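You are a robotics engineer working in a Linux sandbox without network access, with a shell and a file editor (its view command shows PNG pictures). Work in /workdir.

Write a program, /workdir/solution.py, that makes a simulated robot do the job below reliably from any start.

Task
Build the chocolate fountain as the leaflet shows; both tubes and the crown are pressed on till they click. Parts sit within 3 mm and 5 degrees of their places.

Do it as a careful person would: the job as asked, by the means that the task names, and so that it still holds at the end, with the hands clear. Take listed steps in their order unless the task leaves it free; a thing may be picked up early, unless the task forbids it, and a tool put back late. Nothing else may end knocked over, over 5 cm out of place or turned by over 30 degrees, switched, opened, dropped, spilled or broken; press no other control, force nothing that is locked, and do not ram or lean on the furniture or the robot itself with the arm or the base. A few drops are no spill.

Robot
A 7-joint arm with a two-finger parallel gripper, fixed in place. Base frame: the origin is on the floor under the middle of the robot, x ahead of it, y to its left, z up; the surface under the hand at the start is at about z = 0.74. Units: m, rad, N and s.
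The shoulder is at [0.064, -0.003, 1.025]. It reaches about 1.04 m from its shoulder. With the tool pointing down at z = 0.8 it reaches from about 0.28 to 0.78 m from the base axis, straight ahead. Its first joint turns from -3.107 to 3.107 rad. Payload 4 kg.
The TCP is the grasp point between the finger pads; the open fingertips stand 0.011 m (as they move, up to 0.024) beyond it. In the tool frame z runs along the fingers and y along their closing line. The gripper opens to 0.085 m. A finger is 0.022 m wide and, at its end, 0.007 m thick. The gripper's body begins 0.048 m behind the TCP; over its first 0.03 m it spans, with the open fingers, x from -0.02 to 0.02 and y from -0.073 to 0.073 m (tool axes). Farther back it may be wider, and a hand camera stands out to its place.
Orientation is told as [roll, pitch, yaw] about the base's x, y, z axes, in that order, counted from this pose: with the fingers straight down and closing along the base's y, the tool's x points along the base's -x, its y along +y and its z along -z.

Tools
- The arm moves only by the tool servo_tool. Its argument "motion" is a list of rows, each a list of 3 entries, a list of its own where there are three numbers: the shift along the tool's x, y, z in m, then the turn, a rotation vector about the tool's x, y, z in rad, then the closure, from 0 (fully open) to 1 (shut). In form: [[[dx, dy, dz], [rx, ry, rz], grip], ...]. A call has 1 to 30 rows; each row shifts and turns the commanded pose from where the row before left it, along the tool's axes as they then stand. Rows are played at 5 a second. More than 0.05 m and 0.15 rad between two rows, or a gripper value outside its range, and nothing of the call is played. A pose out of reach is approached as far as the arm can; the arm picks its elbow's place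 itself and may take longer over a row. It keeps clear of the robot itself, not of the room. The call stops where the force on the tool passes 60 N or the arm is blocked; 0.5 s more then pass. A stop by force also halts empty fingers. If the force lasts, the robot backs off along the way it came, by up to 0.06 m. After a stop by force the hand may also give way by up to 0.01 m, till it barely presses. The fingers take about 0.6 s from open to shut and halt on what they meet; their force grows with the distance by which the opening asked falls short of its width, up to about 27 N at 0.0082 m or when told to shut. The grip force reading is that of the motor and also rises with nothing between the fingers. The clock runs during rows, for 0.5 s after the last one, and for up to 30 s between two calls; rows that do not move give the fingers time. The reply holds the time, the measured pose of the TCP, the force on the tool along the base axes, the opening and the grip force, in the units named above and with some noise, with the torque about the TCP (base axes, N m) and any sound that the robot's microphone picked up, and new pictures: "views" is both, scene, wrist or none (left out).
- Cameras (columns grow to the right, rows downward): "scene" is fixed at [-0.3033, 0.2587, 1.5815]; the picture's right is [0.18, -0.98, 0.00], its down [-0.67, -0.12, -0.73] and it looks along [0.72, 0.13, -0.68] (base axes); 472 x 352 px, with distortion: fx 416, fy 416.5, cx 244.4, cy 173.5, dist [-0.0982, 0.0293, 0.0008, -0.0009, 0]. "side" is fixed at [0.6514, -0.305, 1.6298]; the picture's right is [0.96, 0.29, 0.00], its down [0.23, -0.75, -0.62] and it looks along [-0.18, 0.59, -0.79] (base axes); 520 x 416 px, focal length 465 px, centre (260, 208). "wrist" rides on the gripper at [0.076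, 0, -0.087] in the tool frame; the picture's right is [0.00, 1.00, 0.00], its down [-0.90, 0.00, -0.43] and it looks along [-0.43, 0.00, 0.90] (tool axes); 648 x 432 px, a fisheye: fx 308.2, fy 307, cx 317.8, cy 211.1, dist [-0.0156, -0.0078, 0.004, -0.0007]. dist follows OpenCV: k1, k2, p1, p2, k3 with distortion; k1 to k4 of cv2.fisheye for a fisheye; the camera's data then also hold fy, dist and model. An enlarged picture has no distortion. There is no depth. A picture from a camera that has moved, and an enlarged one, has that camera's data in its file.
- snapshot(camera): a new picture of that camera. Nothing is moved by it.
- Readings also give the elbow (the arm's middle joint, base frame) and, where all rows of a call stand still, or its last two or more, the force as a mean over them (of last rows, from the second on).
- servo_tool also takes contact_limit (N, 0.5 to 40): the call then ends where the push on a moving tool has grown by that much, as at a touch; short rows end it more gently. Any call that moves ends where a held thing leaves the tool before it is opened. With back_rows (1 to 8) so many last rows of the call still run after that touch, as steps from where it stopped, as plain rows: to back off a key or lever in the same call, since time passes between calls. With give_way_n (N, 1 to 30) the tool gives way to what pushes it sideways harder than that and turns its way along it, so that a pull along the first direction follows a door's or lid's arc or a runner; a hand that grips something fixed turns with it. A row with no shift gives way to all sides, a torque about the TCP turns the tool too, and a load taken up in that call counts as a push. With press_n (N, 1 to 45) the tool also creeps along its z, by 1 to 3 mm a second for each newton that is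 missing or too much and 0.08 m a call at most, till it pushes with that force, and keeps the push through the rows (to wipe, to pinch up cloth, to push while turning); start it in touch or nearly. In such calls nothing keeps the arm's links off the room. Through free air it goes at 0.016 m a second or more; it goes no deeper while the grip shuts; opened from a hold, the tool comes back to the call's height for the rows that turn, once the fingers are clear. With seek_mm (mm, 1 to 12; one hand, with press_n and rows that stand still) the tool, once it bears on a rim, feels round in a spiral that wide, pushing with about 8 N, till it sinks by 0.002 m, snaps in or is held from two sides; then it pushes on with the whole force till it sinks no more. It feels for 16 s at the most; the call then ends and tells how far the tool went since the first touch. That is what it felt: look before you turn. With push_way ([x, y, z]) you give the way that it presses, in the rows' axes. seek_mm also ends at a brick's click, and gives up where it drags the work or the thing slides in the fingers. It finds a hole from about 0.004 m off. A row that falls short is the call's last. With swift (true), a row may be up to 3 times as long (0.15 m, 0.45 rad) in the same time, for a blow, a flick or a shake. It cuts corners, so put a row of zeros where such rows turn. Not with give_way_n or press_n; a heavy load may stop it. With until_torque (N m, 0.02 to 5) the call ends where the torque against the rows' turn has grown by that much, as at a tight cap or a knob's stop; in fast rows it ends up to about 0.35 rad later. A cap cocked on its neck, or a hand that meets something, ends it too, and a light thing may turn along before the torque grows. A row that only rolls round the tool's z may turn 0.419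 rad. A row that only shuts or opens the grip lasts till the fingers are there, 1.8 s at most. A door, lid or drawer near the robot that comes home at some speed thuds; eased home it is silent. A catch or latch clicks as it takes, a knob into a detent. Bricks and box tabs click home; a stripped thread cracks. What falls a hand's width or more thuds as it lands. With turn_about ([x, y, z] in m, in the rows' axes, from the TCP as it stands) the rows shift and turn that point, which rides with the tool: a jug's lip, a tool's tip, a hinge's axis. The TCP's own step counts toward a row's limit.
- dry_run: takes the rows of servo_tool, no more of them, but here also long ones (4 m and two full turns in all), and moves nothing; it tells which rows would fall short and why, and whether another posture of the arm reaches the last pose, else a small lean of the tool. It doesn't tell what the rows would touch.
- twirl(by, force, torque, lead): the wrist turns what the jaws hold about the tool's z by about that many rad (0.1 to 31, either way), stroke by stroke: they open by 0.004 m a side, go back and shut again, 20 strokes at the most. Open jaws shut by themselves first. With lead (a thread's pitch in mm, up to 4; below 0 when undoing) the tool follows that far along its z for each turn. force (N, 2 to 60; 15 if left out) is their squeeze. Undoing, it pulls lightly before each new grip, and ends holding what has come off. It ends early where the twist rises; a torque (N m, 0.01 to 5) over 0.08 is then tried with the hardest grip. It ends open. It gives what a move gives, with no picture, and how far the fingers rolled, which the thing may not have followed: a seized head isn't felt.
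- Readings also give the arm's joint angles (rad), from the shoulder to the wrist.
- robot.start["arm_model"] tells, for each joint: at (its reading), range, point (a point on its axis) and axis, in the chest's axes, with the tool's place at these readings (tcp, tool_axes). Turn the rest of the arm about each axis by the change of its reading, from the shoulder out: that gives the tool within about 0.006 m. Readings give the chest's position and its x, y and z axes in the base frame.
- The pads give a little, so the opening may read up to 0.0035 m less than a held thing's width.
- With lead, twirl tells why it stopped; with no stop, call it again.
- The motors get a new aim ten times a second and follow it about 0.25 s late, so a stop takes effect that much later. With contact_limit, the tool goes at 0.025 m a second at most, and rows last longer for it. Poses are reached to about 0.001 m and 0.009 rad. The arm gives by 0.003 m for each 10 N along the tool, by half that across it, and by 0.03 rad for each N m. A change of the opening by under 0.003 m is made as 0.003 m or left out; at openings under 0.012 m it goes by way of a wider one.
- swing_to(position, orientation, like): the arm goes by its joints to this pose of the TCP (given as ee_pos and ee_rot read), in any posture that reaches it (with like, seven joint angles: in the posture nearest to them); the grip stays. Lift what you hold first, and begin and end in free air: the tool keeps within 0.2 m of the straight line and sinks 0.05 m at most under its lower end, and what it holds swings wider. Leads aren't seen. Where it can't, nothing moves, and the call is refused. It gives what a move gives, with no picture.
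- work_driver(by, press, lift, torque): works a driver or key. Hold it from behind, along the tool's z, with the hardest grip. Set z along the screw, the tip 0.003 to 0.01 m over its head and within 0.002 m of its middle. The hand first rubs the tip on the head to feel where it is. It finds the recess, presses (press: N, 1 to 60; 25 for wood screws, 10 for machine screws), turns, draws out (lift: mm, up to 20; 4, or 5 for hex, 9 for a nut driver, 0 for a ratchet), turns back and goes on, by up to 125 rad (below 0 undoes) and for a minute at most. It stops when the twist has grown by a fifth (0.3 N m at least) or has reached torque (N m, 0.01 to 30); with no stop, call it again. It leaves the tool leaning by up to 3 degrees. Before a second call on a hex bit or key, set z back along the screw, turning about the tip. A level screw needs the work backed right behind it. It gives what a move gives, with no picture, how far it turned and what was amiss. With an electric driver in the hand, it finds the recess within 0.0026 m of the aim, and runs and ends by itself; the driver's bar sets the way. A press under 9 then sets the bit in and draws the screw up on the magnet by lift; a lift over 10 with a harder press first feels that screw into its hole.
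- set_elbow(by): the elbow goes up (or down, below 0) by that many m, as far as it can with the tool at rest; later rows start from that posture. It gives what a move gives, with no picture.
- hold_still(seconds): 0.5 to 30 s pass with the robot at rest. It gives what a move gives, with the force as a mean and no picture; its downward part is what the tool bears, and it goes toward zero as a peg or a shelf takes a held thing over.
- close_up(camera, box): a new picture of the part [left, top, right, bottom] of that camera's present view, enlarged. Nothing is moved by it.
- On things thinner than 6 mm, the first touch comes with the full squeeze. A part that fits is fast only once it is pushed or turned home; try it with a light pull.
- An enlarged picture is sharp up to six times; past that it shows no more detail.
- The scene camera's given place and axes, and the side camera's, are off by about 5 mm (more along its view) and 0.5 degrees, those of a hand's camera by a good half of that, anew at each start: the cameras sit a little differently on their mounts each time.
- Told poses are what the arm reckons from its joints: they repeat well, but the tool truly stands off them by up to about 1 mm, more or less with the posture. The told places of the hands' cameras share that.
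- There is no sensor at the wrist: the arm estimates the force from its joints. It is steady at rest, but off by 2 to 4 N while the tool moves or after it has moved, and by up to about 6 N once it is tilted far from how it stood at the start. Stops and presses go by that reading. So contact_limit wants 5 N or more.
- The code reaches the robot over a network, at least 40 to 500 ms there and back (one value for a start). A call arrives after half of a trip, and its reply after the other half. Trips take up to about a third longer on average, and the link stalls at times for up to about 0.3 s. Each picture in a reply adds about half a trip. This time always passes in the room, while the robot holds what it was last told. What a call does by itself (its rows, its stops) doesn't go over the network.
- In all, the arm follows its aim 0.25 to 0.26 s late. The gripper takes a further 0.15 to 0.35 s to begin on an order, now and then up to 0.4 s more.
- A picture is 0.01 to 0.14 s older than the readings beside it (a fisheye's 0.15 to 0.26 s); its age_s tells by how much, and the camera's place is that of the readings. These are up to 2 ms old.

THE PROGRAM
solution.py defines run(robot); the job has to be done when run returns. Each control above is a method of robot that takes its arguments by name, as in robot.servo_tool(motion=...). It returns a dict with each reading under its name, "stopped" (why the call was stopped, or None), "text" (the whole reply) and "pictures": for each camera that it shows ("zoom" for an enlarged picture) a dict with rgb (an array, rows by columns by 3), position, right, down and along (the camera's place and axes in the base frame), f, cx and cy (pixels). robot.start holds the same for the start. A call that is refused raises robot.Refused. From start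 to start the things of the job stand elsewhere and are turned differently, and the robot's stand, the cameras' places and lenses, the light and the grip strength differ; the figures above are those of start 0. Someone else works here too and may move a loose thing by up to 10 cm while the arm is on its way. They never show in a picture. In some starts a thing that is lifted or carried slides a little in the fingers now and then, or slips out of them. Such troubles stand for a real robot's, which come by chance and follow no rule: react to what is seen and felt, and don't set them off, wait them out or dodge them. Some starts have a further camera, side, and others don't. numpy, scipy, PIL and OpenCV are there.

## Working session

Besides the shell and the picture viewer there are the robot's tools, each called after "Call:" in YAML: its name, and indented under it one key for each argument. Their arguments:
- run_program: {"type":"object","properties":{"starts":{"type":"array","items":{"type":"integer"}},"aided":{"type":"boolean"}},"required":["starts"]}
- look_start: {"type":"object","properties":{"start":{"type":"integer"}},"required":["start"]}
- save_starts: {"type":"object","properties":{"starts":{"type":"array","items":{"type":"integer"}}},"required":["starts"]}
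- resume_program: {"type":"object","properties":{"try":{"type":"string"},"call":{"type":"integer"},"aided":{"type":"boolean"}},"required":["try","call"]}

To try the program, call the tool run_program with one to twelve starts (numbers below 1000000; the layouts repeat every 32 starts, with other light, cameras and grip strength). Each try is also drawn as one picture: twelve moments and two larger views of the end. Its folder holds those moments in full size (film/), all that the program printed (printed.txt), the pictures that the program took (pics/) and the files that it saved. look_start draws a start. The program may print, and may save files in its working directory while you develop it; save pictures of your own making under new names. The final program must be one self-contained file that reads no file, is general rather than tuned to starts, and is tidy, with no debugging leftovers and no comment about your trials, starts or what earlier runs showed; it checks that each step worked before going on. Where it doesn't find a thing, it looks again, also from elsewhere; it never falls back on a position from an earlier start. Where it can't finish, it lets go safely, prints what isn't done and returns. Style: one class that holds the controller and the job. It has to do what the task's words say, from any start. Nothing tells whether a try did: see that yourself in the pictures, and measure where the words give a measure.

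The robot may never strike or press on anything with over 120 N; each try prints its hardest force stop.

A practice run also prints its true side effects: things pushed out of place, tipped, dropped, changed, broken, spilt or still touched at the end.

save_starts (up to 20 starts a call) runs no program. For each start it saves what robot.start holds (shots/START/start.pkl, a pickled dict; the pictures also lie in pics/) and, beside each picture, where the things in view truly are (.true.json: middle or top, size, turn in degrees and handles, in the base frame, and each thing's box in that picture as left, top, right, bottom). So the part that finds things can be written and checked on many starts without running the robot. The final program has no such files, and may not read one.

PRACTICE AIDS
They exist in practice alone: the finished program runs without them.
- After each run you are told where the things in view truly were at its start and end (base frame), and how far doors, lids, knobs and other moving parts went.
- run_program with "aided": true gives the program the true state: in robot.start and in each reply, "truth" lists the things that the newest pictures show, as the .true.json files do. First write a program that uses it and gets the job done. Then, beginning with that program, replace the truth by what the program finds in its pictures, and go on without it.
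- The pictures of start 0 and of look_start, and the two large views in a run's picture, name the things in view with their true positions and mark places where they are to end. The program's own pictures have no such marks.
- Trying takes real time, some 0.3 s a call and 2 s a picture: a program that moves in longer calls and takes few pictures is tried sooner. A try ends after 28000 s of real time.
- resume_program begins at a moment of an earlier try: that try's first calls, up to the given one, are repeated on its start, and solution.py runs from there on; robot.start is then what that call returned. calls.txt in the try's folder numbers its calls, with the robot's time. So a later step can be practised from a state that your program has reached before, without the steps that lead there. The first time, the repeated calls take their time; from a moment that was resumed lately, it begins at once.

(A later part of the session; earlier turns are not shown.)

```bash
cd /workdir && sed -n 1,460p dev/p4_job.py
```

```text
# ---------------------------------------------------------------- grips

HAND_MARGINS = np.array([1, 2, 2, 1, 2, 2, 3, 6, 6, 6, 6]) * MM  # the least room for each box of the hand
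HAND_COMFORT = np.array([4, 6, 5, 4, 6, 5, 10, 25, 25, 25, 25]) * MM  # the further room that is worth having
GRIPS = [(0.016, 0.009, 0.0), (0.007, 0.009, 0.8), (0.007, 0.005, 1.6)]  # spare opening, depth past the axis, cost
SWING = np.array([0.8, 0.6, 1.0, 0.9, 1.2, 0.9, 2.2])  # the most that each joint turns in one swing
LOOKOUTS = [(0, 0.62), (-30, 0.55), (35, 0.55), (0, 0.36), (-22, 0.8), (32, 0.38), (-32, 0.38), (20, 0.78),
            (60, 0.55), (-60, 0.55)]  # bearing in degrees from the base's, and distance
FOUND = {RED: 0.35, CREAM: 0.35, WOOD: 0.5, None: 0.42}  # the share of its edges by which a part is known, by tint
STILL_THERE = 0.22  # the share that is enough where the part is expected
HEAD_BEARING, HEAD_HEIGHT = 1.42, 1.395  # beyond this bearing, the forearm has to stay under the robot's head
STANDOFF = 0.09
LIFT = 0.06
TOUCH = 7  # N
TUBE_PUSH, CROWN_PUSH = 40, 16  # N, at the most
SOCKET_PLAY = 10 * DEG  # how far the auger turns either way on its pin
ATTEMPTS = 8


def require(condition, trouble):
    if not condition:
        raise RuntimeError(trouble)


def grip_pose(part, lean, depth):
    """The tool's pose in the part's frame, leaning from the part's axis, with the pads on the part's band."""
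    low, high, width = np.array(part.band) * MM
    sin, cos = np.sin(lean), np.cos(lean)
    across = -0.008 * sin if high - low < 0.015 else 0.0
    room = (high - low) / 2 - (0.011 - abs(across)) * abs(sin)
    along = fingertip(width) - min(depth, room / max(cos, 0.01))
    return shift((low + high) / 2 * Z) @ turn(Y, -lean) @ turn(X, np.pi) @ shift([-across, 0, -along])


def seat_pose(part, base):
    return base @ shift(part.seat * MM * Z)


def upright(pose):
    return pose[2, 2] > 0.9


class FountainBuilder:
    """Finds the parts, then takes them one by one and seats them on the base."""

    def __init__(self, robot):
        self.robot = robot
        self.read(robot.start)
        model = robot.start['arm_model']
        points = np.array(model['point'] + [model['tcp']]) @ robot.start['chest axes'] + robot.start['chest position']
        self.shoulder = np.r_[points[0, :2], points[1, 2]]
        self.links = norm(np.diff(points[[1, 3, 5, 7]], axis=0))
        self.limits = np.array(model['range'])
        self.lens = make_view(robot.start['pictures']['wrist'], np.eye(4))
        self.camera = inv(self.tool) @ self.lens.pose
        self.mount = np.eye(4)
        self.aim = self.tool
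        self.closure = 0.0
        self.heading = self.bearing(self.tool[:3, 3])
        self.things = {part.name: part for part in (BASE, STAND, LEAFLET, *STEPS)}
        self.places = {}
        self.last_seen = []
        self.surveys = 0
        self.strictness = 1.0
        self.vacated = []
        self.built = []
        self.held = None
        self.grip = None
        self.origin = None
        self.opening = 0.0
        self.snaps = 0
        self.pops = 0
        self.pin_yaw = None
        self.auger_is_loose = False

    # ------------------------------------------------------------ moving

    def read(self, reply):
        self.reply = reply
        self.tool = (shift(reply['ee_pos']) @ turn(Rotation.from_euler('xyz', reply['ee_rot']).as_rotvec())
                     @ turn(Y, np.pi))
        self.joints = np.array(reply['joint angles'])
        self.gap = reply['finger_gap']
        return reply

    def listen(self, reply):
        """Counts the joints that click home and those that come loose again."""
        self.snaps += str(reply.get('heard')).count('snap')
        self.pops += str(reply.get('heard')).count('pop')
        return reply

    def act(self, control, **arguments):
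        """Runs one control and notices if the held part has left the fingers."""
        reply = self.read(self.listen(control(**arguments)))
        if self.held and reply['stopped']:
            self.read(self.listen(self.robot.hold_still(seconds=0.5)))
        if self.held and self.gap < self.held.band[2] * MM * 0.6:
            part, self.held, self.aim = self.held, None, self.tool
            self.last_seen.append(self.tool[:3, 3])
            raise RuntimeError(f'the {part.name} slipped out of the fingers')
        return reply

    def pause(self, seconds=0.5):
        return self.act(self.robot.hold_still, seconds=seconds)

    def set_gap(self, gap):
        self.closure = float(np.clip(1 - gap / 0.085, 0, 1))
        self.act(self.robot.servo_tool, motion=[[[0, 0, 0], [0, 0, 0], self.closure]] * 4)

    def glide(self, target, step=0.015, **options):
        """Moves the tool straight to the target; tells whether it got there without a stop."""
        way = inv(self.aim) @ target
        count = int(max(norm(way[:3, 3]) / step, norm(rotvec(way)) / 0.08)) + 1
        twist = rotvec(way) / count
        rows = [[(way[:3, 3] @ turn(twist, index)[:3, :3] / count).tolist(), twist.tolist(), self.closure]
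                for index in range(count)]
        for first in range(0, count, 30):
            stopped = self.act(self.robot.servo_tool, motion=rows[first:first + 30], **options)['stopped']
            self.aim = self.tool if stopped else target
            if stopped:
                return False
        return True

    def nudge(self, way, step=0.015, **options):
        return self.glide(shift(way) @ self.aim, step, **options)

    def settle_at(self, target, focus=0 * Z):
        """Takes out what is left of the way to a target close by, as measured at a point of the tool frame."""
        for _ in range(5):
            miss = carry(target, focus[None])[0] - carry(self.tool, focus[None])[0]
            if norm(rotvec(inv(self.tool) @ target)) > 0.014:
                self.glide(target @ inv(self.tool) @ self.aim, step=0.004)
            elif norm(miss * [1, 1, 0.5]) > 0.45 * MM:
                self.nudge(0.7 * miss, step=0.004)
            else:
                return

    def bearing(self, point):
        return np.arctan2(point[1] - self.shoulder[1], point[0] - self.shoulder[0])

    def forward(self, joints):
        """Tool poses for joint angles."""
        pose = shift(self.shoulder)
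        for index, axis in enumerate((Z, Y, -Z, Y, -Z, Y, -Z)):
            pose = pose @ turn(axis, joints[..., index])
            if index % 2:
                pose = pose @ shift(self.links[index // 2] * Z)
        return pose @ turn(Z, np.pi)

    def inverse(self, tools):
        """Joint angles, elbow up, for tool poses."""
        upper, lower, hand = self.links
        wrist = tools[..., :3, 3] - hand * tools[..., :3, 2] - self.shoulder
        elbow = np.arccos(np.clip((norm(wrist) ** 2 - upper ** 2 - lower ** 2) / (2 * upper * lower), -1, 1))
        swing = np.arctan2(wrist[..., 1], wrist[..., 0])
        lift = (np.arctan2(norm(wrist[..., :2]), wrist[..., 2])
                - np.arctan2(lower * np.sin(elbow), upper + lower * np.cos(elbow)))
        rest = turn(Y, -lift - elbow) @ turn(Z, -swing) @ tools
        return np.stack([swing, lift, 0 * lift, elbow, -np.arctan2(rest[..., 1, 2], rest[..., 0, 2]),
                         np.arccos(np.clip(rest[..., 2, 2], -1, 1)), np.arctan2(rest[..., 2, 1], rest[..., 2, 0])], -1)

    def meets_head(self, joints):
        forearm = (self.shoulder[2] + self.links[0] * np.cos(joints[..., 1])
                   + self.links[1] / 2 * np.cos(joints[..., 1] + joints[..., 3]))
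        return (joints[..., 0] > HEAD_BEARING) & (forearm > HEAD_HEIGHT)

    def strain(self, paths):
        """How awkward each path of tool poses is for the arm; infinite where it cannot follow."""
        joints = self.inverse(paths)
        slack = np.minimum(joints - self.limits[:, 0], self.limits[:, 1] - joints)
        slack[..., 1::2] = np.minimum(slack[..., 1::2], joints[..., 1::2] - [-0.4, 0.25, 0.1])
        slack = slack.min(axis=(-1, -2))
        jump = np.abs(np.diff(joints, axis=-2, prepend=joints[..., :1, :])).max(axis=(-1, -2))
        cost = 4 * np.maximum(0.4 - slack, 0) + 0.1 * np.abs(joints[..., [4, 6]]).max(axis=-2).sum(axis=-1) + 0.5 * jump
        return np.where((slack > 0.08) & (jump < 1.0) & ~self.meets_head(joints).any(axis=-1), cost, np.inf)

    def obstacles(self, without=()):
        clouds = [carry(pose, self.things[name].cloud) for name, pose in self.places.items() if name not in without]
        return np.vstack([PEDESTAL + self.shoulder, *clouds])

    def room(self, tool, gap, points, load=None):
        """The distance from each box of the hand, and from a load (part, grip), to the table and the points."""
        boxes = hand_boxes(gap)
        near = carry(inv(tool), points[norm(points - tool[:3, 3] + 0.1 * tool[:3, 2]) < 0.3])
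        outside = np.maximum(np.maximum(boxes[:, :1] - near, near - boxes[:, 1:]), 0)
        room = np.minimum(np.sqrt((outside ** 2).sum(axis=-1).min(axis=1, initial=1)),
                          (boxes * tool[2, :3]).min(axis=1).sum(axis=1) + tool[2, 3] - TABLE)
        if load:
            part, grip = load
            near = carry(inv(grip), near)
            outside = [norm(near[:, :2]) - part.radius, np.abs(near[:, 2] - part.height / 2) - part.height / 2]
            room = np.r_[room, min(np.hypot(*np.maximum(outside, 0)).min(initial=1),
                                   clearance(part, tool @ grip))]
        return room

    def crowding(self, path, gap, points):
        """How close the hand comes to things along a path; infinite where it would touch."""
        room = np.ones(len(HAND_MARGINS))
        for tool in path:
            room = np.minimum(room, self.room(tool, gap, points) - HAND_MARGINS)
            if room.min() < 0:
                return np.inf
        return 0.5 * ((1 - np.minimum(room / HAND_COMFORT, 1)) ** 2).sum()

    def easiest(self, paths, gap, points):
        """The cost and index of the best of several paths."""
        strain = self.strain(paths)
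        best = np.inf, None
        for index in np.argsort(strain):
            if strain[index] >= best[0]:
                break
            best = min(best, (strain[index] + self.crowding(paths[index], gap, points), index), key=lambda b: b[0])
        return best

    def route(self, goal):
        """Postures that lead to the goal posture with the arm raised over what is in the way, if there are any."""
        points, load, start = self.obstacles(), self.load(), self.joints
        margins = [0.7 * self.room(self.forward(end), self.gap, points, load).min() for end in (start, goal)]
        raised = 0.12 * np.eye(7)[1]
        for first, second in sorted(np.ndindex(7, 7), key=lambda pair: max(pair) + sum(pair)):
            corners = [start, start - first * raised, goal - second * raised, goal]
            if (first and self.meets_head(corners[1])) or (second and self.meets_head(corners[2])):
                continue
            tools = self.forward(np.vstack([np.linspace(a, b, 2 + int(np.abs(b - a).max() / 0.05))
                                            for a, b in zip(corners, corners[1:])]))
            needed = np.min([margin + 0.25 * norm(tools[:, :3, 3] - end[:3, 3])
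                             for margin, end in zip(margins, tools[[0, -1]])], axis=0, initial=0.035)
            if all(self.room(tool, self.gap, points, load).min() >= need for tool, need in zip(tools, needed)):
                return [a + (b - a) * share for a, b in zip(corners, corners[1:])
                        for share in np.linspace(0, 1, 1 + int(np.ceil((np.abs(b - a) / SWING).max())))[1:]]
        return None

    def travel(self, target):
        """Swings through free air to the target, rising first where there is no other way."""
        goal = self.inverse(target)
        stops = self.route(goal)
        while stops is None:
            require(self.tool[2, 3] < TABLE + 0.36 and self.nudge(0.07 * Z), 'there is no free way for the arm')
            stops = self.route(goal)
        for joints in stops[:-1]:
            self.swing(self.forward(joints), joints)
        self.swing(target, goal)
        self.pause()

    def swing(self, target, joints):
        """Swings by the joints to the target, or steers the tool along that way where the swing is refused."""
        angles = Rotation.from_matrix((target @ turn(Y, np.pi))[:3, :3]).as_euler('xyz')
        try:
            arrived = not self.act(self.robot.swing_to, position=target[:3, 3].tolist(),
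                                   orientation=angles.tolist(), like=joints.tolist())['stopped']
            self.aim = target if arrived else self.tool
        except self.robot.Refused:
            way = self.forward(np.linspace(self.joints, joints, 2 + int(np.abs(joints - self.joints).max() / 0.3)))
            arrived = all(self.glide(pose, step=0.03) for pose in [*way[1:-1], target])
        require(arrived, 'the arm was stopped on its way')

    # ------------------------------------------------------------ seeing

    def view_from(self, tool):
        return SimpleNamespace(**{**vars(self.lens), 'pose': tool @ self.camera @ self.mount})

    def snapshot(self):
        """The hand camera's view, with a mask of what the hand and its load leave open."""
        view = make_view(self.listen(self.robot.snapshot(camera='wrist'))['pictures']['wrist'], self.mount)
        clouds = list(box_corners(hand_boxes(self.gap)[:7]))
        if self.held:
            clouds.append(carry(self.grip, self.held.cloud))
        view.open = open_area(view, [carry(self.tool, cloud) for cloud in clouds])
        return view

    def zoom(self, points):
        """An enlarged picture of the points."""
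        view = self.view_from(self.tool)
        pixels = project(view, points)
        low, high = pixels.min(axis=0), pixels.max(axis=0)
        half = np.clip((high - low).max() / 2, 54, 200)
        centre = np.clip((low + high) / 2, half, view.size - half)
        box = np.rint([*(centre - half), *(centre + half)]).astype(int).tolist()
        return make_view(self.listen(self.robot.close_up(camera='wrist', box=box))['pictures']['zoom'], self.mount)

    def zoom_on(self, part, pose, margin=0.015):
        cloud = carry(pose, part.cloud)
        return self.zoom(np.vstack([cloud + margin * way for way in (X, -X, Y, -Y)]))

    def visible(self, view, tool, part, pose):
        """The part's edges that are in the picture and hidden neither by the hand nor by other things."""
        eye = view.pose[:3, 3]
        points, directions = outline(part, pose, eye)
        keep = in_frame(view, project(view, points))
        keep &= ~behind(hand_boxes(self.gap)[:8], carry(inv(tool), points), carry(inv(tool), eye[None])[0])
        others = [(other, self.places[other.name]) for other in (BASE, *self.built)
                  if other.name in self.places and upright(pose) and part is not self.held
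                  and norm(self.places[other.name][:2, 3] - pose[:2, 3]) < 0.02]
        for other, place in others + ([(self.held, tool @ self.grip)] if self.held else []):
            if other is not part:
                keep &= ~covered(other, carry(inv(place), points + 0.002 * (eye - points) / norm(eye - points)[:, None]),
                                 carry(inv(place), eye[None])[0])
        return points[keep], directions[keep]

    def fit(self, view, part, pose, play, pivot=None):
        return match(view, lambda moved: self.visible(view, self.tool, part, moved), pose,
                     middle(part, pose) if pivot is None else pivot, play)

    def fit_at_rest(self, view, part, pose, reach=5.0):
        """Fits a part that rests near the pose, on the table or on something else."""
        if clearance(part, pose) > 0.02:
            return self.fit(view, part, pose, freedom(2, 2, 4, 2, 2))
        lying = abs(pose[2, 2]) < 0.9
        play = freedom(reach, reach, 1.5, yaw=8 if lying or part is STAND else 0)
        if part is AUGER:
            play = np.vstack([play, freedom(yaw=25, frame=pose)])
        return self.fit(view, part, on_table(part, pose), play)

    def identify(self, view, place, tint):
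        """The loose part of this colour that fits best where the place is seen, with its fit."""
        sight = (place - view.pose[:3, 3]) / (place[2] - view.pose[2, 3]) * (tint is not None)
        fits = []
        for part in (BASE, STAND, *STEPS):
            if part.tint == tint and part not in self.built:
                for tilt in np.array(part.rests) * DEG:
                    spot = place + sight * (middle(part, resting(part, place, tilt))[2] - place[2])
                    yaws = range(0, 360, 20) if np.sin(tilt) > 0.5 else range(0, 90, 15) if part is STAND else [0]
                    spins = range(0, 360, 90) if part is AUGER else [0]
                    fits += [(part, self.fit_at_rest(view, part, resting(part, spot, tilt, yaw * DEG)
                                                     @ turn(Z, spin * DEG), 7.0))
                             for yaw in yaws for spin in spins]
        return max(fits, key=lambda entry: entry[1].score * min(entry[1].count / 100, 1))

    def missing(self):
        return [part for part in (BASE, STAND, *STEPS)
                if part.name not in self.places and part is not self.held and part not in self.built]

    def taken(self, view, place):
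        """Whether the place, as seen in the view, lies on a thing that is known."""
        spot = project(view, place)
        for name, pose in self.places.items():
            if cv2.pointPolygonTest(silhouette(view, carry(pose, self.things[name].cloud)), spot.tolist(), False) > 0:
                return True
        return False

    def is_near(self, place):
        """Whether a place is within the arm's reach and near enough to the base to hold one of its parts."""
        base = self.places.get(BASE.name, shift(place))
        return 0.22 < norm(place[:2]) < 1.1 and norm(place[:2] - base[:2, 3]) < 0.75

    def search(self, view):
        """Looks closely at whatever hints at a missing part in the present view."""
        if LEAFLET.name not in self.places:
            found = self.fit(view, LEAFLET, leaflet_pose(view), freedom(15, 15, 2, yaw=4))
            if found.score > 0.5 and found.count > 40:
                self.note(LEAFLET, found.pose)
        tried = []
        for wanted in self.missing():
            if wanted is AUGER and not self.auger_is_loose:
                continue
            begun = wanted is BASE and self.built
            places = [place for place in (hints(view, BASIN, BASE_TOP) if begun else hints(view, wanted))
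                      if self.is_near(place) and not self.taken(view, place)]
            for place in places[:5]:
                if wanted.name in self.places or self.taken(view, place) or any(
                        tint == wanted.tint and norm(project(view, place) - pixel) < 8 for tint, pixel in tried):
                    continue
                if begun:
                    self.note(BASE, shift(place))
                    self.check_fountain(FOUND[RED] * self.strictness)
                elif wanted.tint or self.identify(view, place, None)[1].score > 0.28:
                    tried.append((wanted.tint, project(view, place)))
                    close = self.zoom(place + circle(max(wanted.radius, 0.065) + 0.02, 0, 12))
                    part, found = self.identify(close, place, wanted.tint)
                    if part is AUGER and upright(found.pose):
                        stand = self.identify(close, middle(STAND, found.pose), WOOD)[1]
                        if stand.score > FOUND[WOOD] * self.strictness:
                            part, found, self.auger_is_loose = STAND, stand, False
                    if found.score > FOUND[part.tint] * self.strictness:
                        self.note(part, found.pose)

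    def note(self, part, pose):
        """Records where a part is; the fountain moves with its base, and the auger with its stand."""
        if part is BASE:
            pose = shift([*pose[:2, 3], TABLE]) @ turn(Z, self.pin_yaw or 0.0)
            self.places.update({other.name: seat_pose(other, pose) for other in self.built})
            self.heading = self.bearing(pose[:3, 3])
        if part is STAND and not self.auger_is_loose:
            self.places[AUGER.name] = pose @ shift(0.008 * Z)
        self.places[part.name] = pose

    def forget(self, part):
        """Records that a part is not where it was."""
        self.last_seen.append(middle(part, self.places.pop(part.name)))
        if part is BASE:
            self.pin_yaw = None
        for thing in self.built if part is BASE else [AUGER] if part is STAND and not self.auger_is_loose else []:
            self.places.pop(thing.name, None)

    def viewpoint(self, place, height):
        """A tool pose, if any, from which the place shows beyond the fingers and what they hold."""
        ahead = (22 if self.held else 9) * DEG + np.arctan2(self.camera[0, 2], self.camera[2, 2])
        spot = shift([*place[:2], TABLE]) @ turn(Z, self.bearing(place))
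        options = [(lean * DEG, up) for lean in (22, 10, 34, 0, 46, -12) for up in (0, 0.05, -0.05, 0.1, -0.1, 0.15)]
        tools = np.array([spot @ shift((height + up) * (Z - np.tan(lean + ahead) * X)) @ turn(Y, -lean)
                          @ turn(X, np.pi) @ shift(-self.camera[:3, 3]) for lean, up in options])
        costs = self.strain(tools[:, None]) + [abs(lean - 22 * DEG) + 6 * abs(up) for lean, up in options]
        points = self.obstacles()
        return next((tool for tool in tools[np.argsort(costs)[:np.isfinite(costs).sum()]]
                     if self.room(tool, self.gap, points, self.load()).min() > 0.04), None)

    def overlook(self, place, height=0.42):
        tool = self.viewpoint(place, height)
        require(tool is not None, 'there is no room to look from')
        self.travel(tool)

    def look_for_missing(self, place):
        if self.missing() and self.bearing(place) < 2.0 and self.viewpoint(place, 0.5) is not None:
            self.overlook(place, 0.5)
            self.search(self.snapshot())

    def survey(self):
        """Looks over the table, first where something has gone missing, till every part is found."""
        if self.missing() and not self.held:
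            self.set_gap(0)
        skew = 10 * np.sin(2.4 * self.surveys)
        self.surveys += 1
        while self.last_seen:
            self.look_for_missing(self.last_seen.pop())
        for angle, distance in LOOKOUTS:
            angle = self.heading + (angle + skew) * DEG
            self.look_for_missing(self.shoulder + distance * np.array([np.cos(angle), np.sin(angle), 0]))
        self.strictness = max(0.9 * self.strictness, 0.7) if self.missing() else 1.0

    def find(self, *parts):
        """Makes sure that the places of these parts are known."""
        if self.last_seen or any(part.name not in self.places for part in parts):
            self.survey()
        for part in parts:
            require(part.name in self.places, f'the {part.name} is nowhere to be seen')

    def calibrate(self):
        """Works out how the camera really sits on the hand by looking at the base with the wrist turned."""
        self.find(BASE)
        top = self.places[BASE.name][:3, 3] + BASE_TOP * Z
        looks = [(0.2, -1.5), (0.1, -2.0), (0.1, 0.0), (0.1, 2.0), (0.2, 1.5)]
        paths = np.array([[shift(top) @ turn(Z, self.bearing(top)) @ turn(Y, -lean) @ turn(X, np.pi)
                           @ shift(-distance * Z) @ turn(Z, spin) for distance, spin in looks]
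                          for lean in np.array([0, 8, -8, 16, 24, 32]) * DEG])
        cameras, spots = [], []
        for tool in paths[np.argmax(np.isfinite(self.strain(paths[:, :, None]).sum(axis=1)))]:
            self.travel(tool)
            view = self.zoom_on(BASE, self.places[BASE.name])
            found = self.fit(view, BASE, self.places[BASE.name], freedom(7, 7, 5))
            if found.score < STILL_THERE:
                self.forget(BASE)
                raise RuntimeError('the base is no longer where it was')
            cameras.append(view.pose @ inv(self.mount))
            spots.append(carry(cameras[-1] @ inv(view.pose) @ found.pose, BASE_TOP * Z[None])[0])
        mount, top, miss = solve_mount(cameras, spots, TABLE + BASE_TOP)
        require(miss < 2 * MM, 'the looks at the base do not agree')
        self.mount = mount
        self.note(BASE, shift(top))
```

```bash
cd /workdir && sed -n 461,909p dev/p4_job.py
```

```text
    def find_pin(self):
        """Measures how the square pin is turned."""
        if not self.held:
            self.set_gap(0.085)
        yaws = []
        for height, aside in ((0.28, 0.0), (0.31, 0.02), (0.31, -0.02), (0.34, 0.0)):
            self.overlook(self.places[BASE.name][:3, 3] + aside * Y, height + 0.12 * bool(self.held))
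            require(self.check_fountain(), 'the fountain is no longer where it was')
            base = self.places[BASE.name]
            view = self.zoom(carry(base, PIN.cloud))
            found = max((self.fit(view, PIN, base @ turn(Z, yaw * DEG), freedom(1, 1, 1, yaw=8))
                         for yaw in range(0, 90, 10)), key=lambda fit: fit.score)
            yaw = np.exp(4j * np.arctan2(found.pose[1, 0], found.pose[0, 0]))
            agreeing = [other for other in yaws if abs(np.angle(yaw / other)) < 4 * 3 * DEG]
            if agreeing:
                self.pin_yaw = np.angle(yaw + agreeing[0]) / 4
                return self.note(BASE, base)
            yaws.append(yaw)
        raise RuntimeError('the turn of the pin cannot be made out')

    def fountain_edges(self, view, tool, base):
        edges = [self.visible(view, tool, part, seat_pose(part, base))
                 for part in (BASE, *self.built) if part is not AUGER]
        return tuple(np.vstack(column) for column in zip(*edges))

    def fit_fountain(self):
        """Fits all that is built so far in an enlarged picture; None where too little of it shows."""
        base = self.places[BASE.name]
        points = self.fountain_edges(self.view_from(self.tool), self.tool, base)[0]
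        if len(points) < 60:
            return None
        view = self.zoom(np.vstack([points + 0.012 * way for way in (X, -X, Y, -Y)]))
        return match(view, lambda moved: self.fountain_edges(view, self.tool, moved), base, base[:3, 3],
                     freedom(4, 4, 1))

    def check_fountain(self, least=STILL_THERE):
        """Measures the fountain's place anew from where the camera is; tells whether it was there."""
        found = self.fit_fountain()
        if found and found.score > least:
            self.note(BASE, found.pose)
        else:
            self.forget(BASE)
        return BASE.name in self.places

    def measure(self, part):
        """Measures a loose part's pose anew from where the camera is."""
        in_stand = part is AUGER and not self.auger_is_loose
        thing = STAND if in_stand else part
        view = self.zoom(np.vstack([carry(self.places[one.name], one.cloud) + 0.015 * way
                                    for one in (part, thing) for way in (X, -X, Y, -Y)]))
        found = self.fit_at_rest(view, thing, self.places[thing.name])
        if found.score > STILL_THERE:
            self.note(thing, found.pose)
            if not in_stand:
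                return found.pose
            found = max((self.fit(view, AUGER, self.places[AUGER.name] @ turn(Z, spin * DEG),
                                  freedom(1, 1, 1, 0.7, 0.7)) for spin in range(0, 360, 90)), key=lambda fit: fit.score)
            if found.score > STILL_THERE:
                self.note(AUGER, found.pose)
                return found.pose
            thing, self.auger_is_loose = AUGER, True
        self.forget(thing)
        raise RuntimeError(f'the {thing.name} is no longer where it was')

    def locate(self, part):
        """Makes sure that the part, and the things around it, are where they are thought to be."""
        self.find(BASE, part)
        self.overlook(middle(part, self.places[part.name]))
        view = self.snapshot()
        for thing in (STAND, *STEPS):
            pose = self.places.get(thing.name)
            if pose is None or thing in self.built or (thing is AUGER and not self.auger_is_loose):
                continue
            found = self.fit_at_rest(view, thing, pose)
            whole = len(outline(thing, pose, view.pose[:3, 3])[0])
            if found.count < 0.6 * whole or norm(pose[:2, 3] - view.pose[:2, 3]) > 0.35:
                continue
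            if found.score < FOUND[thing.tint]:
                found = self.fit_at_rest(self.zoom_on(thing, pose), thing, pose)
            if found.score > STILL_THERE:
                self.note(thing, found.pose)
            else:
                self.forget(thing)
        self.search(view)
        self.find(BASE, part)

    def check_grip(self, gain=1.2, pitches=(0, -8, 8, -16, 16)):
        """Measures how the held part sits in the fingers; the earlier measure stands unless one fits better by the gain."""
        part, pose = self.held, self.tool @ self.grip
        view = self.zoom_on(part, pose, 0.012)
        pivot = carry(pose, np.mean(part.band[:2]) * MM * Z[None])[0]
        still = self.fit(view, part, pose, freedom(0.03, 0.03, 0.03, frame=self.tool))
        play = freedom(3, 0.5, 3, 0.5, 3, 0.5, frame=self.tool)
        found = max((self.fit(view, part, twisted(pose, np.r_[np.zeros(3), pitch * DEG * self.tool[:3, 1]], pivot),
                              play, pivot) for pitch in pitches), key=lambda fit: fit.score)
        if found.score > max(STILL_THERE, still.score * gain):
            self.grip = inv(self.tool) @ found.pose

    # ------------------------------------------------------------ planning

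    def load(self):
        return (self.held, self.grip) if self.held else None

    def clear_height(self):
        """The height at which a part's foot passes over the fountain."""
        return TABLE + max(part.seat * MM + part.height for part in (BASE, *self.built)) + 0.04

    def rise(self, part, pose):
        """How far a part has to be lifted from the pose to come free."""
        return max(self.clear_height() - pose[2, 3], 0.03) if clearance(part, pose) > 0.05 else LIFT

    def seats(self, part):
        """The poses that the part may have in the fountain."""
        return seat_pose(part, self.places[BASE.name]) @ turn(Z, np.arange(0, 360, 90 if part is AUGER else 10) * DEG)

    def parkings(self, part, pose):
        """Poses like this one, turned every way, at the free places that the wide parts have left on the table."""
        points = self.obstacles([part.name])
        reach = np.hypot(part.radius, part.height / 2) + 0.015
        return [np.array([on_table(part, shift(spot) @ turn(Z, yaw) @ shift(-middle(part, pose)) @ pose)
                          for yaw in np.arange(0, 360, 10) * DEG])
                for spot in self.vacated if norm(points[:, :2] - spot[:2]).min() > reach]

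    def plan_put(self, part, grip, gap, goals):
        """The cost of putting the part at one of the goals with this grip, and the best of them."""
        tools = goals @ inv(grip)
        paths = np.stack([shift(self.rise(part, goals[0]) * Z) @ tools, shift(0.04 * Z) @ tools, tools,
                          tools @ shift(-STANDOFF / 2 * Z), tools @ shift(-STANDOFF * Z)], axis=1)
        cost, index = self.easiest(paths, gap, self.obstacles([part.name]))
        return cost, None if index is None else goals[index]

    def plan_take(self, part, pose, goals):
        """The best grip (the part's pose in the tool frame) and opening for moving the part to a goal, if any."""
        standing = abs(pose[2, 2]) > 0.9
        level = 0.0 if standing else np.arctan2(pose[2, 1], pose[2, 0])
        spins = turn(Z, level + np.arange(0, 360, 10) * DEG)
        options = [(lean, style) for lean in np.arange(-175, 180, 5) * DEG for style in GRIPS]
        holds = np.vstack([spins @ grip_pose(part, lean, style[1]) for lean, style in options])
        tools = pose @ holds
        paths = np.stack([tools, tools @ shift(-STANDOFF / 2 * Z), shift(self.rise(part, pose) * Z) @ tools,
                          tools @ shift(-STANDOFF * Z)], axis=1)
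        costs = self.strain(paths) + np.repeat([1.5 * abs(lean) + 0.3 * (lean < 0 and standing) + style[2]
                                                for lean, style in options], len(spins))
        costs += 3 * np.abs(tools[:, 2, 1]) + 0.9 * np.arccos(np.clip(-tools[:, 2, 2], -1, 1)) * (not upright(pose))
        costs[(tools[:, 2, 2] > -0.4 * (clearance(part, pose) < 0.05)) | (np.abs(tools[:, 2, 1]) > 0.55)] = np.inf
        points = np.vstack([self.obstacles([part.name]), carry(pose, part.cloud)])
        all_round = upright(goals[0]) and part is not AUGER
        best, choice, putting = np.inf, None, {}
        for index in np.argsort(costs):
            if costs[index] >= best - 0.2:
                break
            gap = part.band[2] * MM + options[index // len(spins)][1][0]
            key = index // len(spins) if all_round else index
            if np.isfinite(putting.get(key, 0)):
                cost = costs[index] + self.crowding(paths[index], gap, points)
                if cost < best and key not in putting:
                    putting[key] = self.plan_put(part, inv(holds[index]), gap, goals)[0]
                if cost + putting.get(key, 0) < best:
                    best, choice = cost + putting[key], (inv(holds[index]), gap)
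        return choice

    # ------------------------------------------------------------ handling

    def take(self, part, grip, gap):
        """Grips the part and lifts it."""
        self.travel(self.places[part.name] @ inv(grip) @ shift(-STANDOFF * Z))
        self.opening = gap
        self.set_gap(gap)
        for back in (0.04, 0.0, None):
            before = self.places[part.name]
            pose = self.measure(part)
            if part is AUGER and not self.auger_is_loose:
                grip = grip @ turn(Z, np.round(rotvec(inv(before) @ pose)[2] / (90 * DEG)) * 90 * DEG)
            if back is not None:
                tool = pose @ inv(grip) @ shift(-back * Z)
                require(self.glide(tool, step=0.005, contact_limit=TOUCH + 1),
                        f'the hand met something on its way to the {part.name}')
            if back == 0:
                self.settle_at(tool)
        require(norm((pose @ inv(grip) - self.tool)[:3, 3]) < 0.004, f'the {part.name} has shifted')
        self.set_gap(0)
        require(abs(self.gap - part.band[2] * MM) < 0.004, f'the fingers did not close on the {part.name}')
        self.held, self.grip, self.origin = part, inv(self.tool) @ pose, self.places.pop(part.name)
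        self.auger_is_loose |= part is AUGER
        if part.radius > 0.045 and clearance(part, pose) < 0.02:
            self.vacated.append(middle(part, pose))
        self.nudge(self.rise(part, pose) * Z, step=0.01)
        self.check_grip(gain=1.0)

    def height_over(self, goal):
        return (self.tool @ self.grip)[2, 3] - goal[2, 3]

    def line_up(self, goal, height):
        """The tool pose that holds the part at this height over the goal."""
        return shift(height * Z) @ goal @ inv(self.grip)

    def look_past_load(self, hover):
        """Measures the fountain's place from as near to the hover pose as the load does not hide it."""
        part = BASIN if self.built else BASE
        place = self.places[part.name]
        offsets = sorted(0.04 * (np.array(list(np.ndindex(11, 11, 3))) - [5, 5, 0]), key=norm)
        points = self.obstacles()
        for tool in shift(offsets) @ hover:
            if np.isfinite(self.strain(tool[None])):
                edges = self.visible(self.view_from(tool), tool, part, place)[0]
                if ((norm(edges[:, :2] - place[:2, 3]) > 0.055).sum() > 90
                        and self.room(tool, self.gap, points, self.load()).min() > 0.03):
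                    self.travel(tool)
                    break
        else:
            self.overlook(place[:3, 3])
        require(self.check_fountain(), 'the fountain is no longer where it was')

    def bring_over_fountain(self, part):
        """Holds the part over its seat, clear of the fountain; gives the pose that it is to have there."""
        self.find(BASE)
        if part is AUGER and self.pin_yaw is None:
            self.find_pin()
        goal = self.plan_put(part, self.grip, self.opening, self.seats(part))[1]
        if goal is None:
            self.put_down()
            raise RuntimeError(f'the {part.name} cannot be seated with this grip')
        hover = self.rise(part, goal)
        self.look_past_load(self.line_up(goal, hover))
        goal[:2, 3] = self.places[BASE.name][:2, 3]
        self.check_grip()
        if norm((self.line_up(goal, hover) - self.tool)[:3, 3]) > 0.015:
            self.travel(self.line_up(goal, hover))
            self.check_grip()
        self.glide(self.line_up(goal, hover), step=0.005)
        return goal

    def sink(self, goal, height):
        """Lowers the held part straight down to this height over the goal; tells whether nothing held it up."""
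        for limit in (TOUCH, TOUCH + 3):
            if self.nudge((height - self.height_over(goal)) * Z, step=0.003, contact_limit=limit):
                return True
            if self.height_over(goal) < max(height, 0) + 0.004:
                break
        return False

    def pass_gate(self, part, goal, gate):
        """Leads the held part into the close fit that begins at this height, feeling around for it if need be."""
        trials = [np.eye(4)] + list(shift(circle(1.8 * MM, 0, 6)[[0, 3, 1, 4, 2, 5]]))
        if part is AUGER:
            trials[1:1] = turn(Z, np.array([10, -10, 20, -20, 30, -30, 40, -40]) * DEG)
        depth = 0.01 if part is AUGER else 0.006
        for trial in trials:
            require(self.glide(self.line_up(goal @ trial, gate + 0.005), step=0.005, contact_limit=TOUCH),
                    f'the {part.name} caught on the fountain')
            self.check_grip(pitches=(0,))
            self.settle_at(self.line_up(goal @ trial, gate + 0.005), self.grip[:3, 3])
            if self.sink(goal, gate - depth) or self.height_over(goal) < gate - depth + MM:
                return goal @ turn(rotvec(trial))
            self.nudge((gate + 0.005 - self.height_over(goal)) * Z, step=0.003)
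            if trial is trials[0]:
                found = self.fit_fountain()
                require(not found or found.score > STILL_THERE, 'the fountain does not seem to be where it was')
        raise RuntimeError(f'the {part.name} caught on the fountain')

    def seat(self, part):
        """Brings the held part over the fountain, lowers it onto its seat and lets go of it."""
        goal = self.bring_over_fountain(part)
        snaps = self.snaps
        for gate in part.gates:
            goal = self.pass_gate(part, goal, gate * MM)
        if part is CROWN:
            self.press_home(part, CROWN_PUSH, 0.009)
        if part is not CROWN or self.snaps == snaps:
            require(not self.sink(goal, -0.012), f'the {part.name} met no seat')
        require(self.height_over(goal) < 0.006, f'the {part.name} caught on the fountain')
        if part is AUGER:
            self.centre_auger(goal)
        elif part.clicks and part is not CROWN:
            self.press_home(part, TUBE_PUSH)
            self.grip = inv(self.tool) @ goal
            require(self.snaps > snaps, f'the {part.name} did not click')
        self.let_go(goal)

    def centre_auger(self, goal):
        """Turns the auger gently till its socket bears on the pin, and back to the middle of its play."""
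        for angle in (2 * SOCKET_PLAY, -SOCKET_PLAY):
            self.glide(twisted(self.aim, np.r_[np.zeros(3), angle * Z], goal[:3, 3]), step=0.005)

    def loose_joints(self):
        """How many joints of what is built, and of the part in the hand, are not fast."""
        return max(sum(part.clicks for part in (*self.built, self.held) if part) - self.snaps + self.pops, 0)

    def press_home(self, part, hardest, deepest=0.008):
        """Pushes down, a little harder each time, till all joints have clicked or the fingers slide."""
        push, height = self.reply['ft_force'][2], self.tool[2, 3]
        step = 0.0007 if part is CROWN else 0.002
        for _ in range(25):
            if not self.loose_joints() or self.reply['ft_force'][2] - push > hardest or height - self.tool[2, 3] > deepest:
                break
            self.nudge(-step * Z, step=0.001)

    def ease_off(self):
        if self.tool[2, 3] - self.aim[2, 3] > 0.0015:
            self.nudge((self.tool[2, 3] - self.aim[2, 3]) * Z, step=0.003)

    def let_go(self, pose):
        """Eases off, opens the fingers and draws the hand back from the part, which is now at the pose."""
        self.ease_off()
        self.places[self.held.name] = pose
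        self.held = None
        self.set_gap(self.opening)
        self.glide(self.aim @ shift(-STANDOFF * Z), step=0.01)

    def press_on(self, part, gap, height, hardest):
        """Presses on a part of the fountain with the fingertips, which meet it at this height over its foot."""
        self.find(BASE)
        hold = shift((height + fingertip(gap)) * Z) @ turn(X, np.pi)
        above = shift((self.clear_height() - TABLE - part.seat * MM - height) * Z)
        tools = self.seats(part) @ hold
        strain = self.strain(np.stack([tools, above @ tools], axis=1))
        require(np.isfinite(strain.min()), f'the {part.name} cannot be reached')
        self.travel(above @ tools[strain.argmin()])
        self.opening = gap
        self.set_gap(gap)
        require(self.check_fountain(), 'the fountain is no longer where it was')
        tool = self.seats(part)[strain.argmin()] @ hold
        require(self.glide(shift(0.008 * Z) @ tool, step=0.005, contact_limit=TOUCH), 'the hand met the fountain')
        self.settle_at(shift(0.008 * Z) @ tool)
        require(not self.nudge(-0.022 * Z, step=0.003, contact_limit=TOUCH), f'the fingers missed the {part.name}')
        self.press_home(part, hardest)
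        self.ease_off()
        self.nudge((above @ tool - self.aim)[2, 3] * Z, step=0.005)

    def secure(self):
        """Presses again where a click is missing: on the small tier for the tubes, and on the crown's rim."""
        for part, gap, height, hardest in ((SMALL_TIER, 0.062, 0.01, 30), (CROWN, 0.043, 0.024, CROWN_PUSH)) * 2:
            if part in self.built and self.loose_joints():
                self.press_on(part, gap, height, hardest)
        require(not self.loose_joints(), 'a joint has not clicked')

    def put_down(self, goals=None):
        """Sets the held part down on the table: at one of the goals, else on a free place or where it was."""
        part = self.held
        choices = [goals] if goals is not None else self.parkings(part, self.origin)
        if goals is None and clearance(part, self.origin) < 0.02:
            choices = [self.origin[None]] + choices
        plans = [self.plan_put(part, self.grip, self.opening, choice) for choice in choices]
        goal = next((goal for _, goal in plans if goal is not None), None)
        require(goal is not None, f'there is no place to put the {part.name} down')
        self.travel(self.line_up(goal, LIFT))
        self.check_grip()
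        self.glide(self.line_up(goal, 0.02), step=0.005, contact_limit=TOUCH)
        self.sink(goal, -0.006)
        require(self.height_over(goal) < 0.006, f'something is in the way of the {part.name}')
        self.let_go(goal)
        self.auger_is_loose &= not (part is AUGER and clearance(part, goal) > 0.004)

    def move_closer(self, part):
        """Moves a part that no grip would bring to its seat to a place from where one does."""
        pose = self.places[part.name]
        for goals in self.parkings(part, pose):
            for first in range(0, len(goals), 6):
                plan = (self.plan_take(part, goals[first + 1], self.seats(part))
                        and self.plan_take(part, pose, goals[first:first + 3]))
                if plan:
                    self.take(part, *plan)
                    return self.put_down(goals[first:first + 3])
        raise RuntimeError(f'the {part.name} cannot be reached')

    def draw_back(self):
        """Takes the hand out from among the things: straight up with a load, else backwards with the fingers open."""
        if self.held:
            self.nudge(max(self.clear_height() - (self.tool @ self.grip)[2, 3], 0) * Z, step=0.008)
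        elif self.tool[2, 3] < self.clear_height() + 0.06:
            self.set_gap(max(self.opening, self.gap))
            self.glide(self.aim @ shift(-STANDOFF * Z), step=0.01)

    # ------------------------------------------------------------ the job

    def is_seated(self, part):
        """Whether the present view shows the part on its seat; records it if it shows it somewhere close by."""
        seat = self.places.get(part.name, self.seats(part)[0])
        view = self.zoom_on(part, seat)
        found = max((self.fit(view, part, seat @ turn(Z, spin * DEG), freedom(1.5, 1.5, 3, 1.5, 1.5))
                     for spin in range(0, 360, 90 if part is AUGER else 360)), key=lambda fit: fit.score)
        off = middle(part, found.pose) - middle(part, self.seats(part)[0])
        return found.score > STILL_THERE and np.abs(off).max() < 0.003 and found.pose[2, 2] > np.cos(4 * DEG)

    def check_seated(self, part):
        """Looks at the part that was just let go, from elsewhere too if need be."""
        for height, aside in ((None, 0), (0.26, 0.05), (0.3, -0.08)):
            if height:
                self.overlook(self.places[BASE.name][:3, 3] + aside * Y, part.seat * MM + part.height + height)
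                require(self.check_fountain(), 'the fountain is no longer where it was')
            if self.is_seated(part):
                return self.built.append(part)
        raise RuntimeError(f'the {part.name} does not sit right')

    def add(self, part):
        """Does one step of the leaflet."""
        if not self.held:
            if part is AUGER and self.pin_yaw is None:
                self.find(BASE)
                self.find_pin()
            self.locate(part)
            plan = self.plan_take(part, self.places[part.name], self.seats(part))
            if not plan:
                self.move_closer(part)
                self.locate(part)
                plan = self.plan_take(part, self.places[part.name], self.seats(part))
                require(plan, f'the {part.name} cannot be reached')
            self.take(part, *plan)
        self.seat(part)
        self.check_seated(part)

    def insist(self, step, *arguments):
        """Runs a step, drawing back and starting it anew after a mishap; tells whether it got done."""
        for attempt in range(ATTEMPTS):
            try:
                if attempt:
                    self.draw_back()
                if self.held and attempt % 3 == 2:
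                    self.put_down()
                step(*arguments)
                return True
            except (RuntimeError, self.robot.Refused) as trouble:
                print(f'Mishap: {trouble}.')
        return False

    def withdraw(self):
        """Frees the hand and takes it well above the table."""
        if self.held:
            self.draw_back()
            self.put_down()
        self.nudge(max(TABLE + 0.36 - self.tool[2, 3], 0) * Z, step=0.02)

    def build(self):
        self.withdraw()
        if self.insist(self.calibrate):
            for part in STEPS:
                if not self.insist(self.add, part):
                    break
                if part in (SMALL_TIER, CROWN):
                    self.insist(self.secure)
        self.insist(self.withdraw)
        undone = [f'the {part.name} is not in place' for part in STEPS if part not in self.built]
        undone += ['a joint has not clicked'] * bool(self.loose_joints())
        print(f"Not done: {', '.join(undone)}." if undone else 'The fountain is built.')


def run(robot):
    FountainBuilder(robot).build()
```

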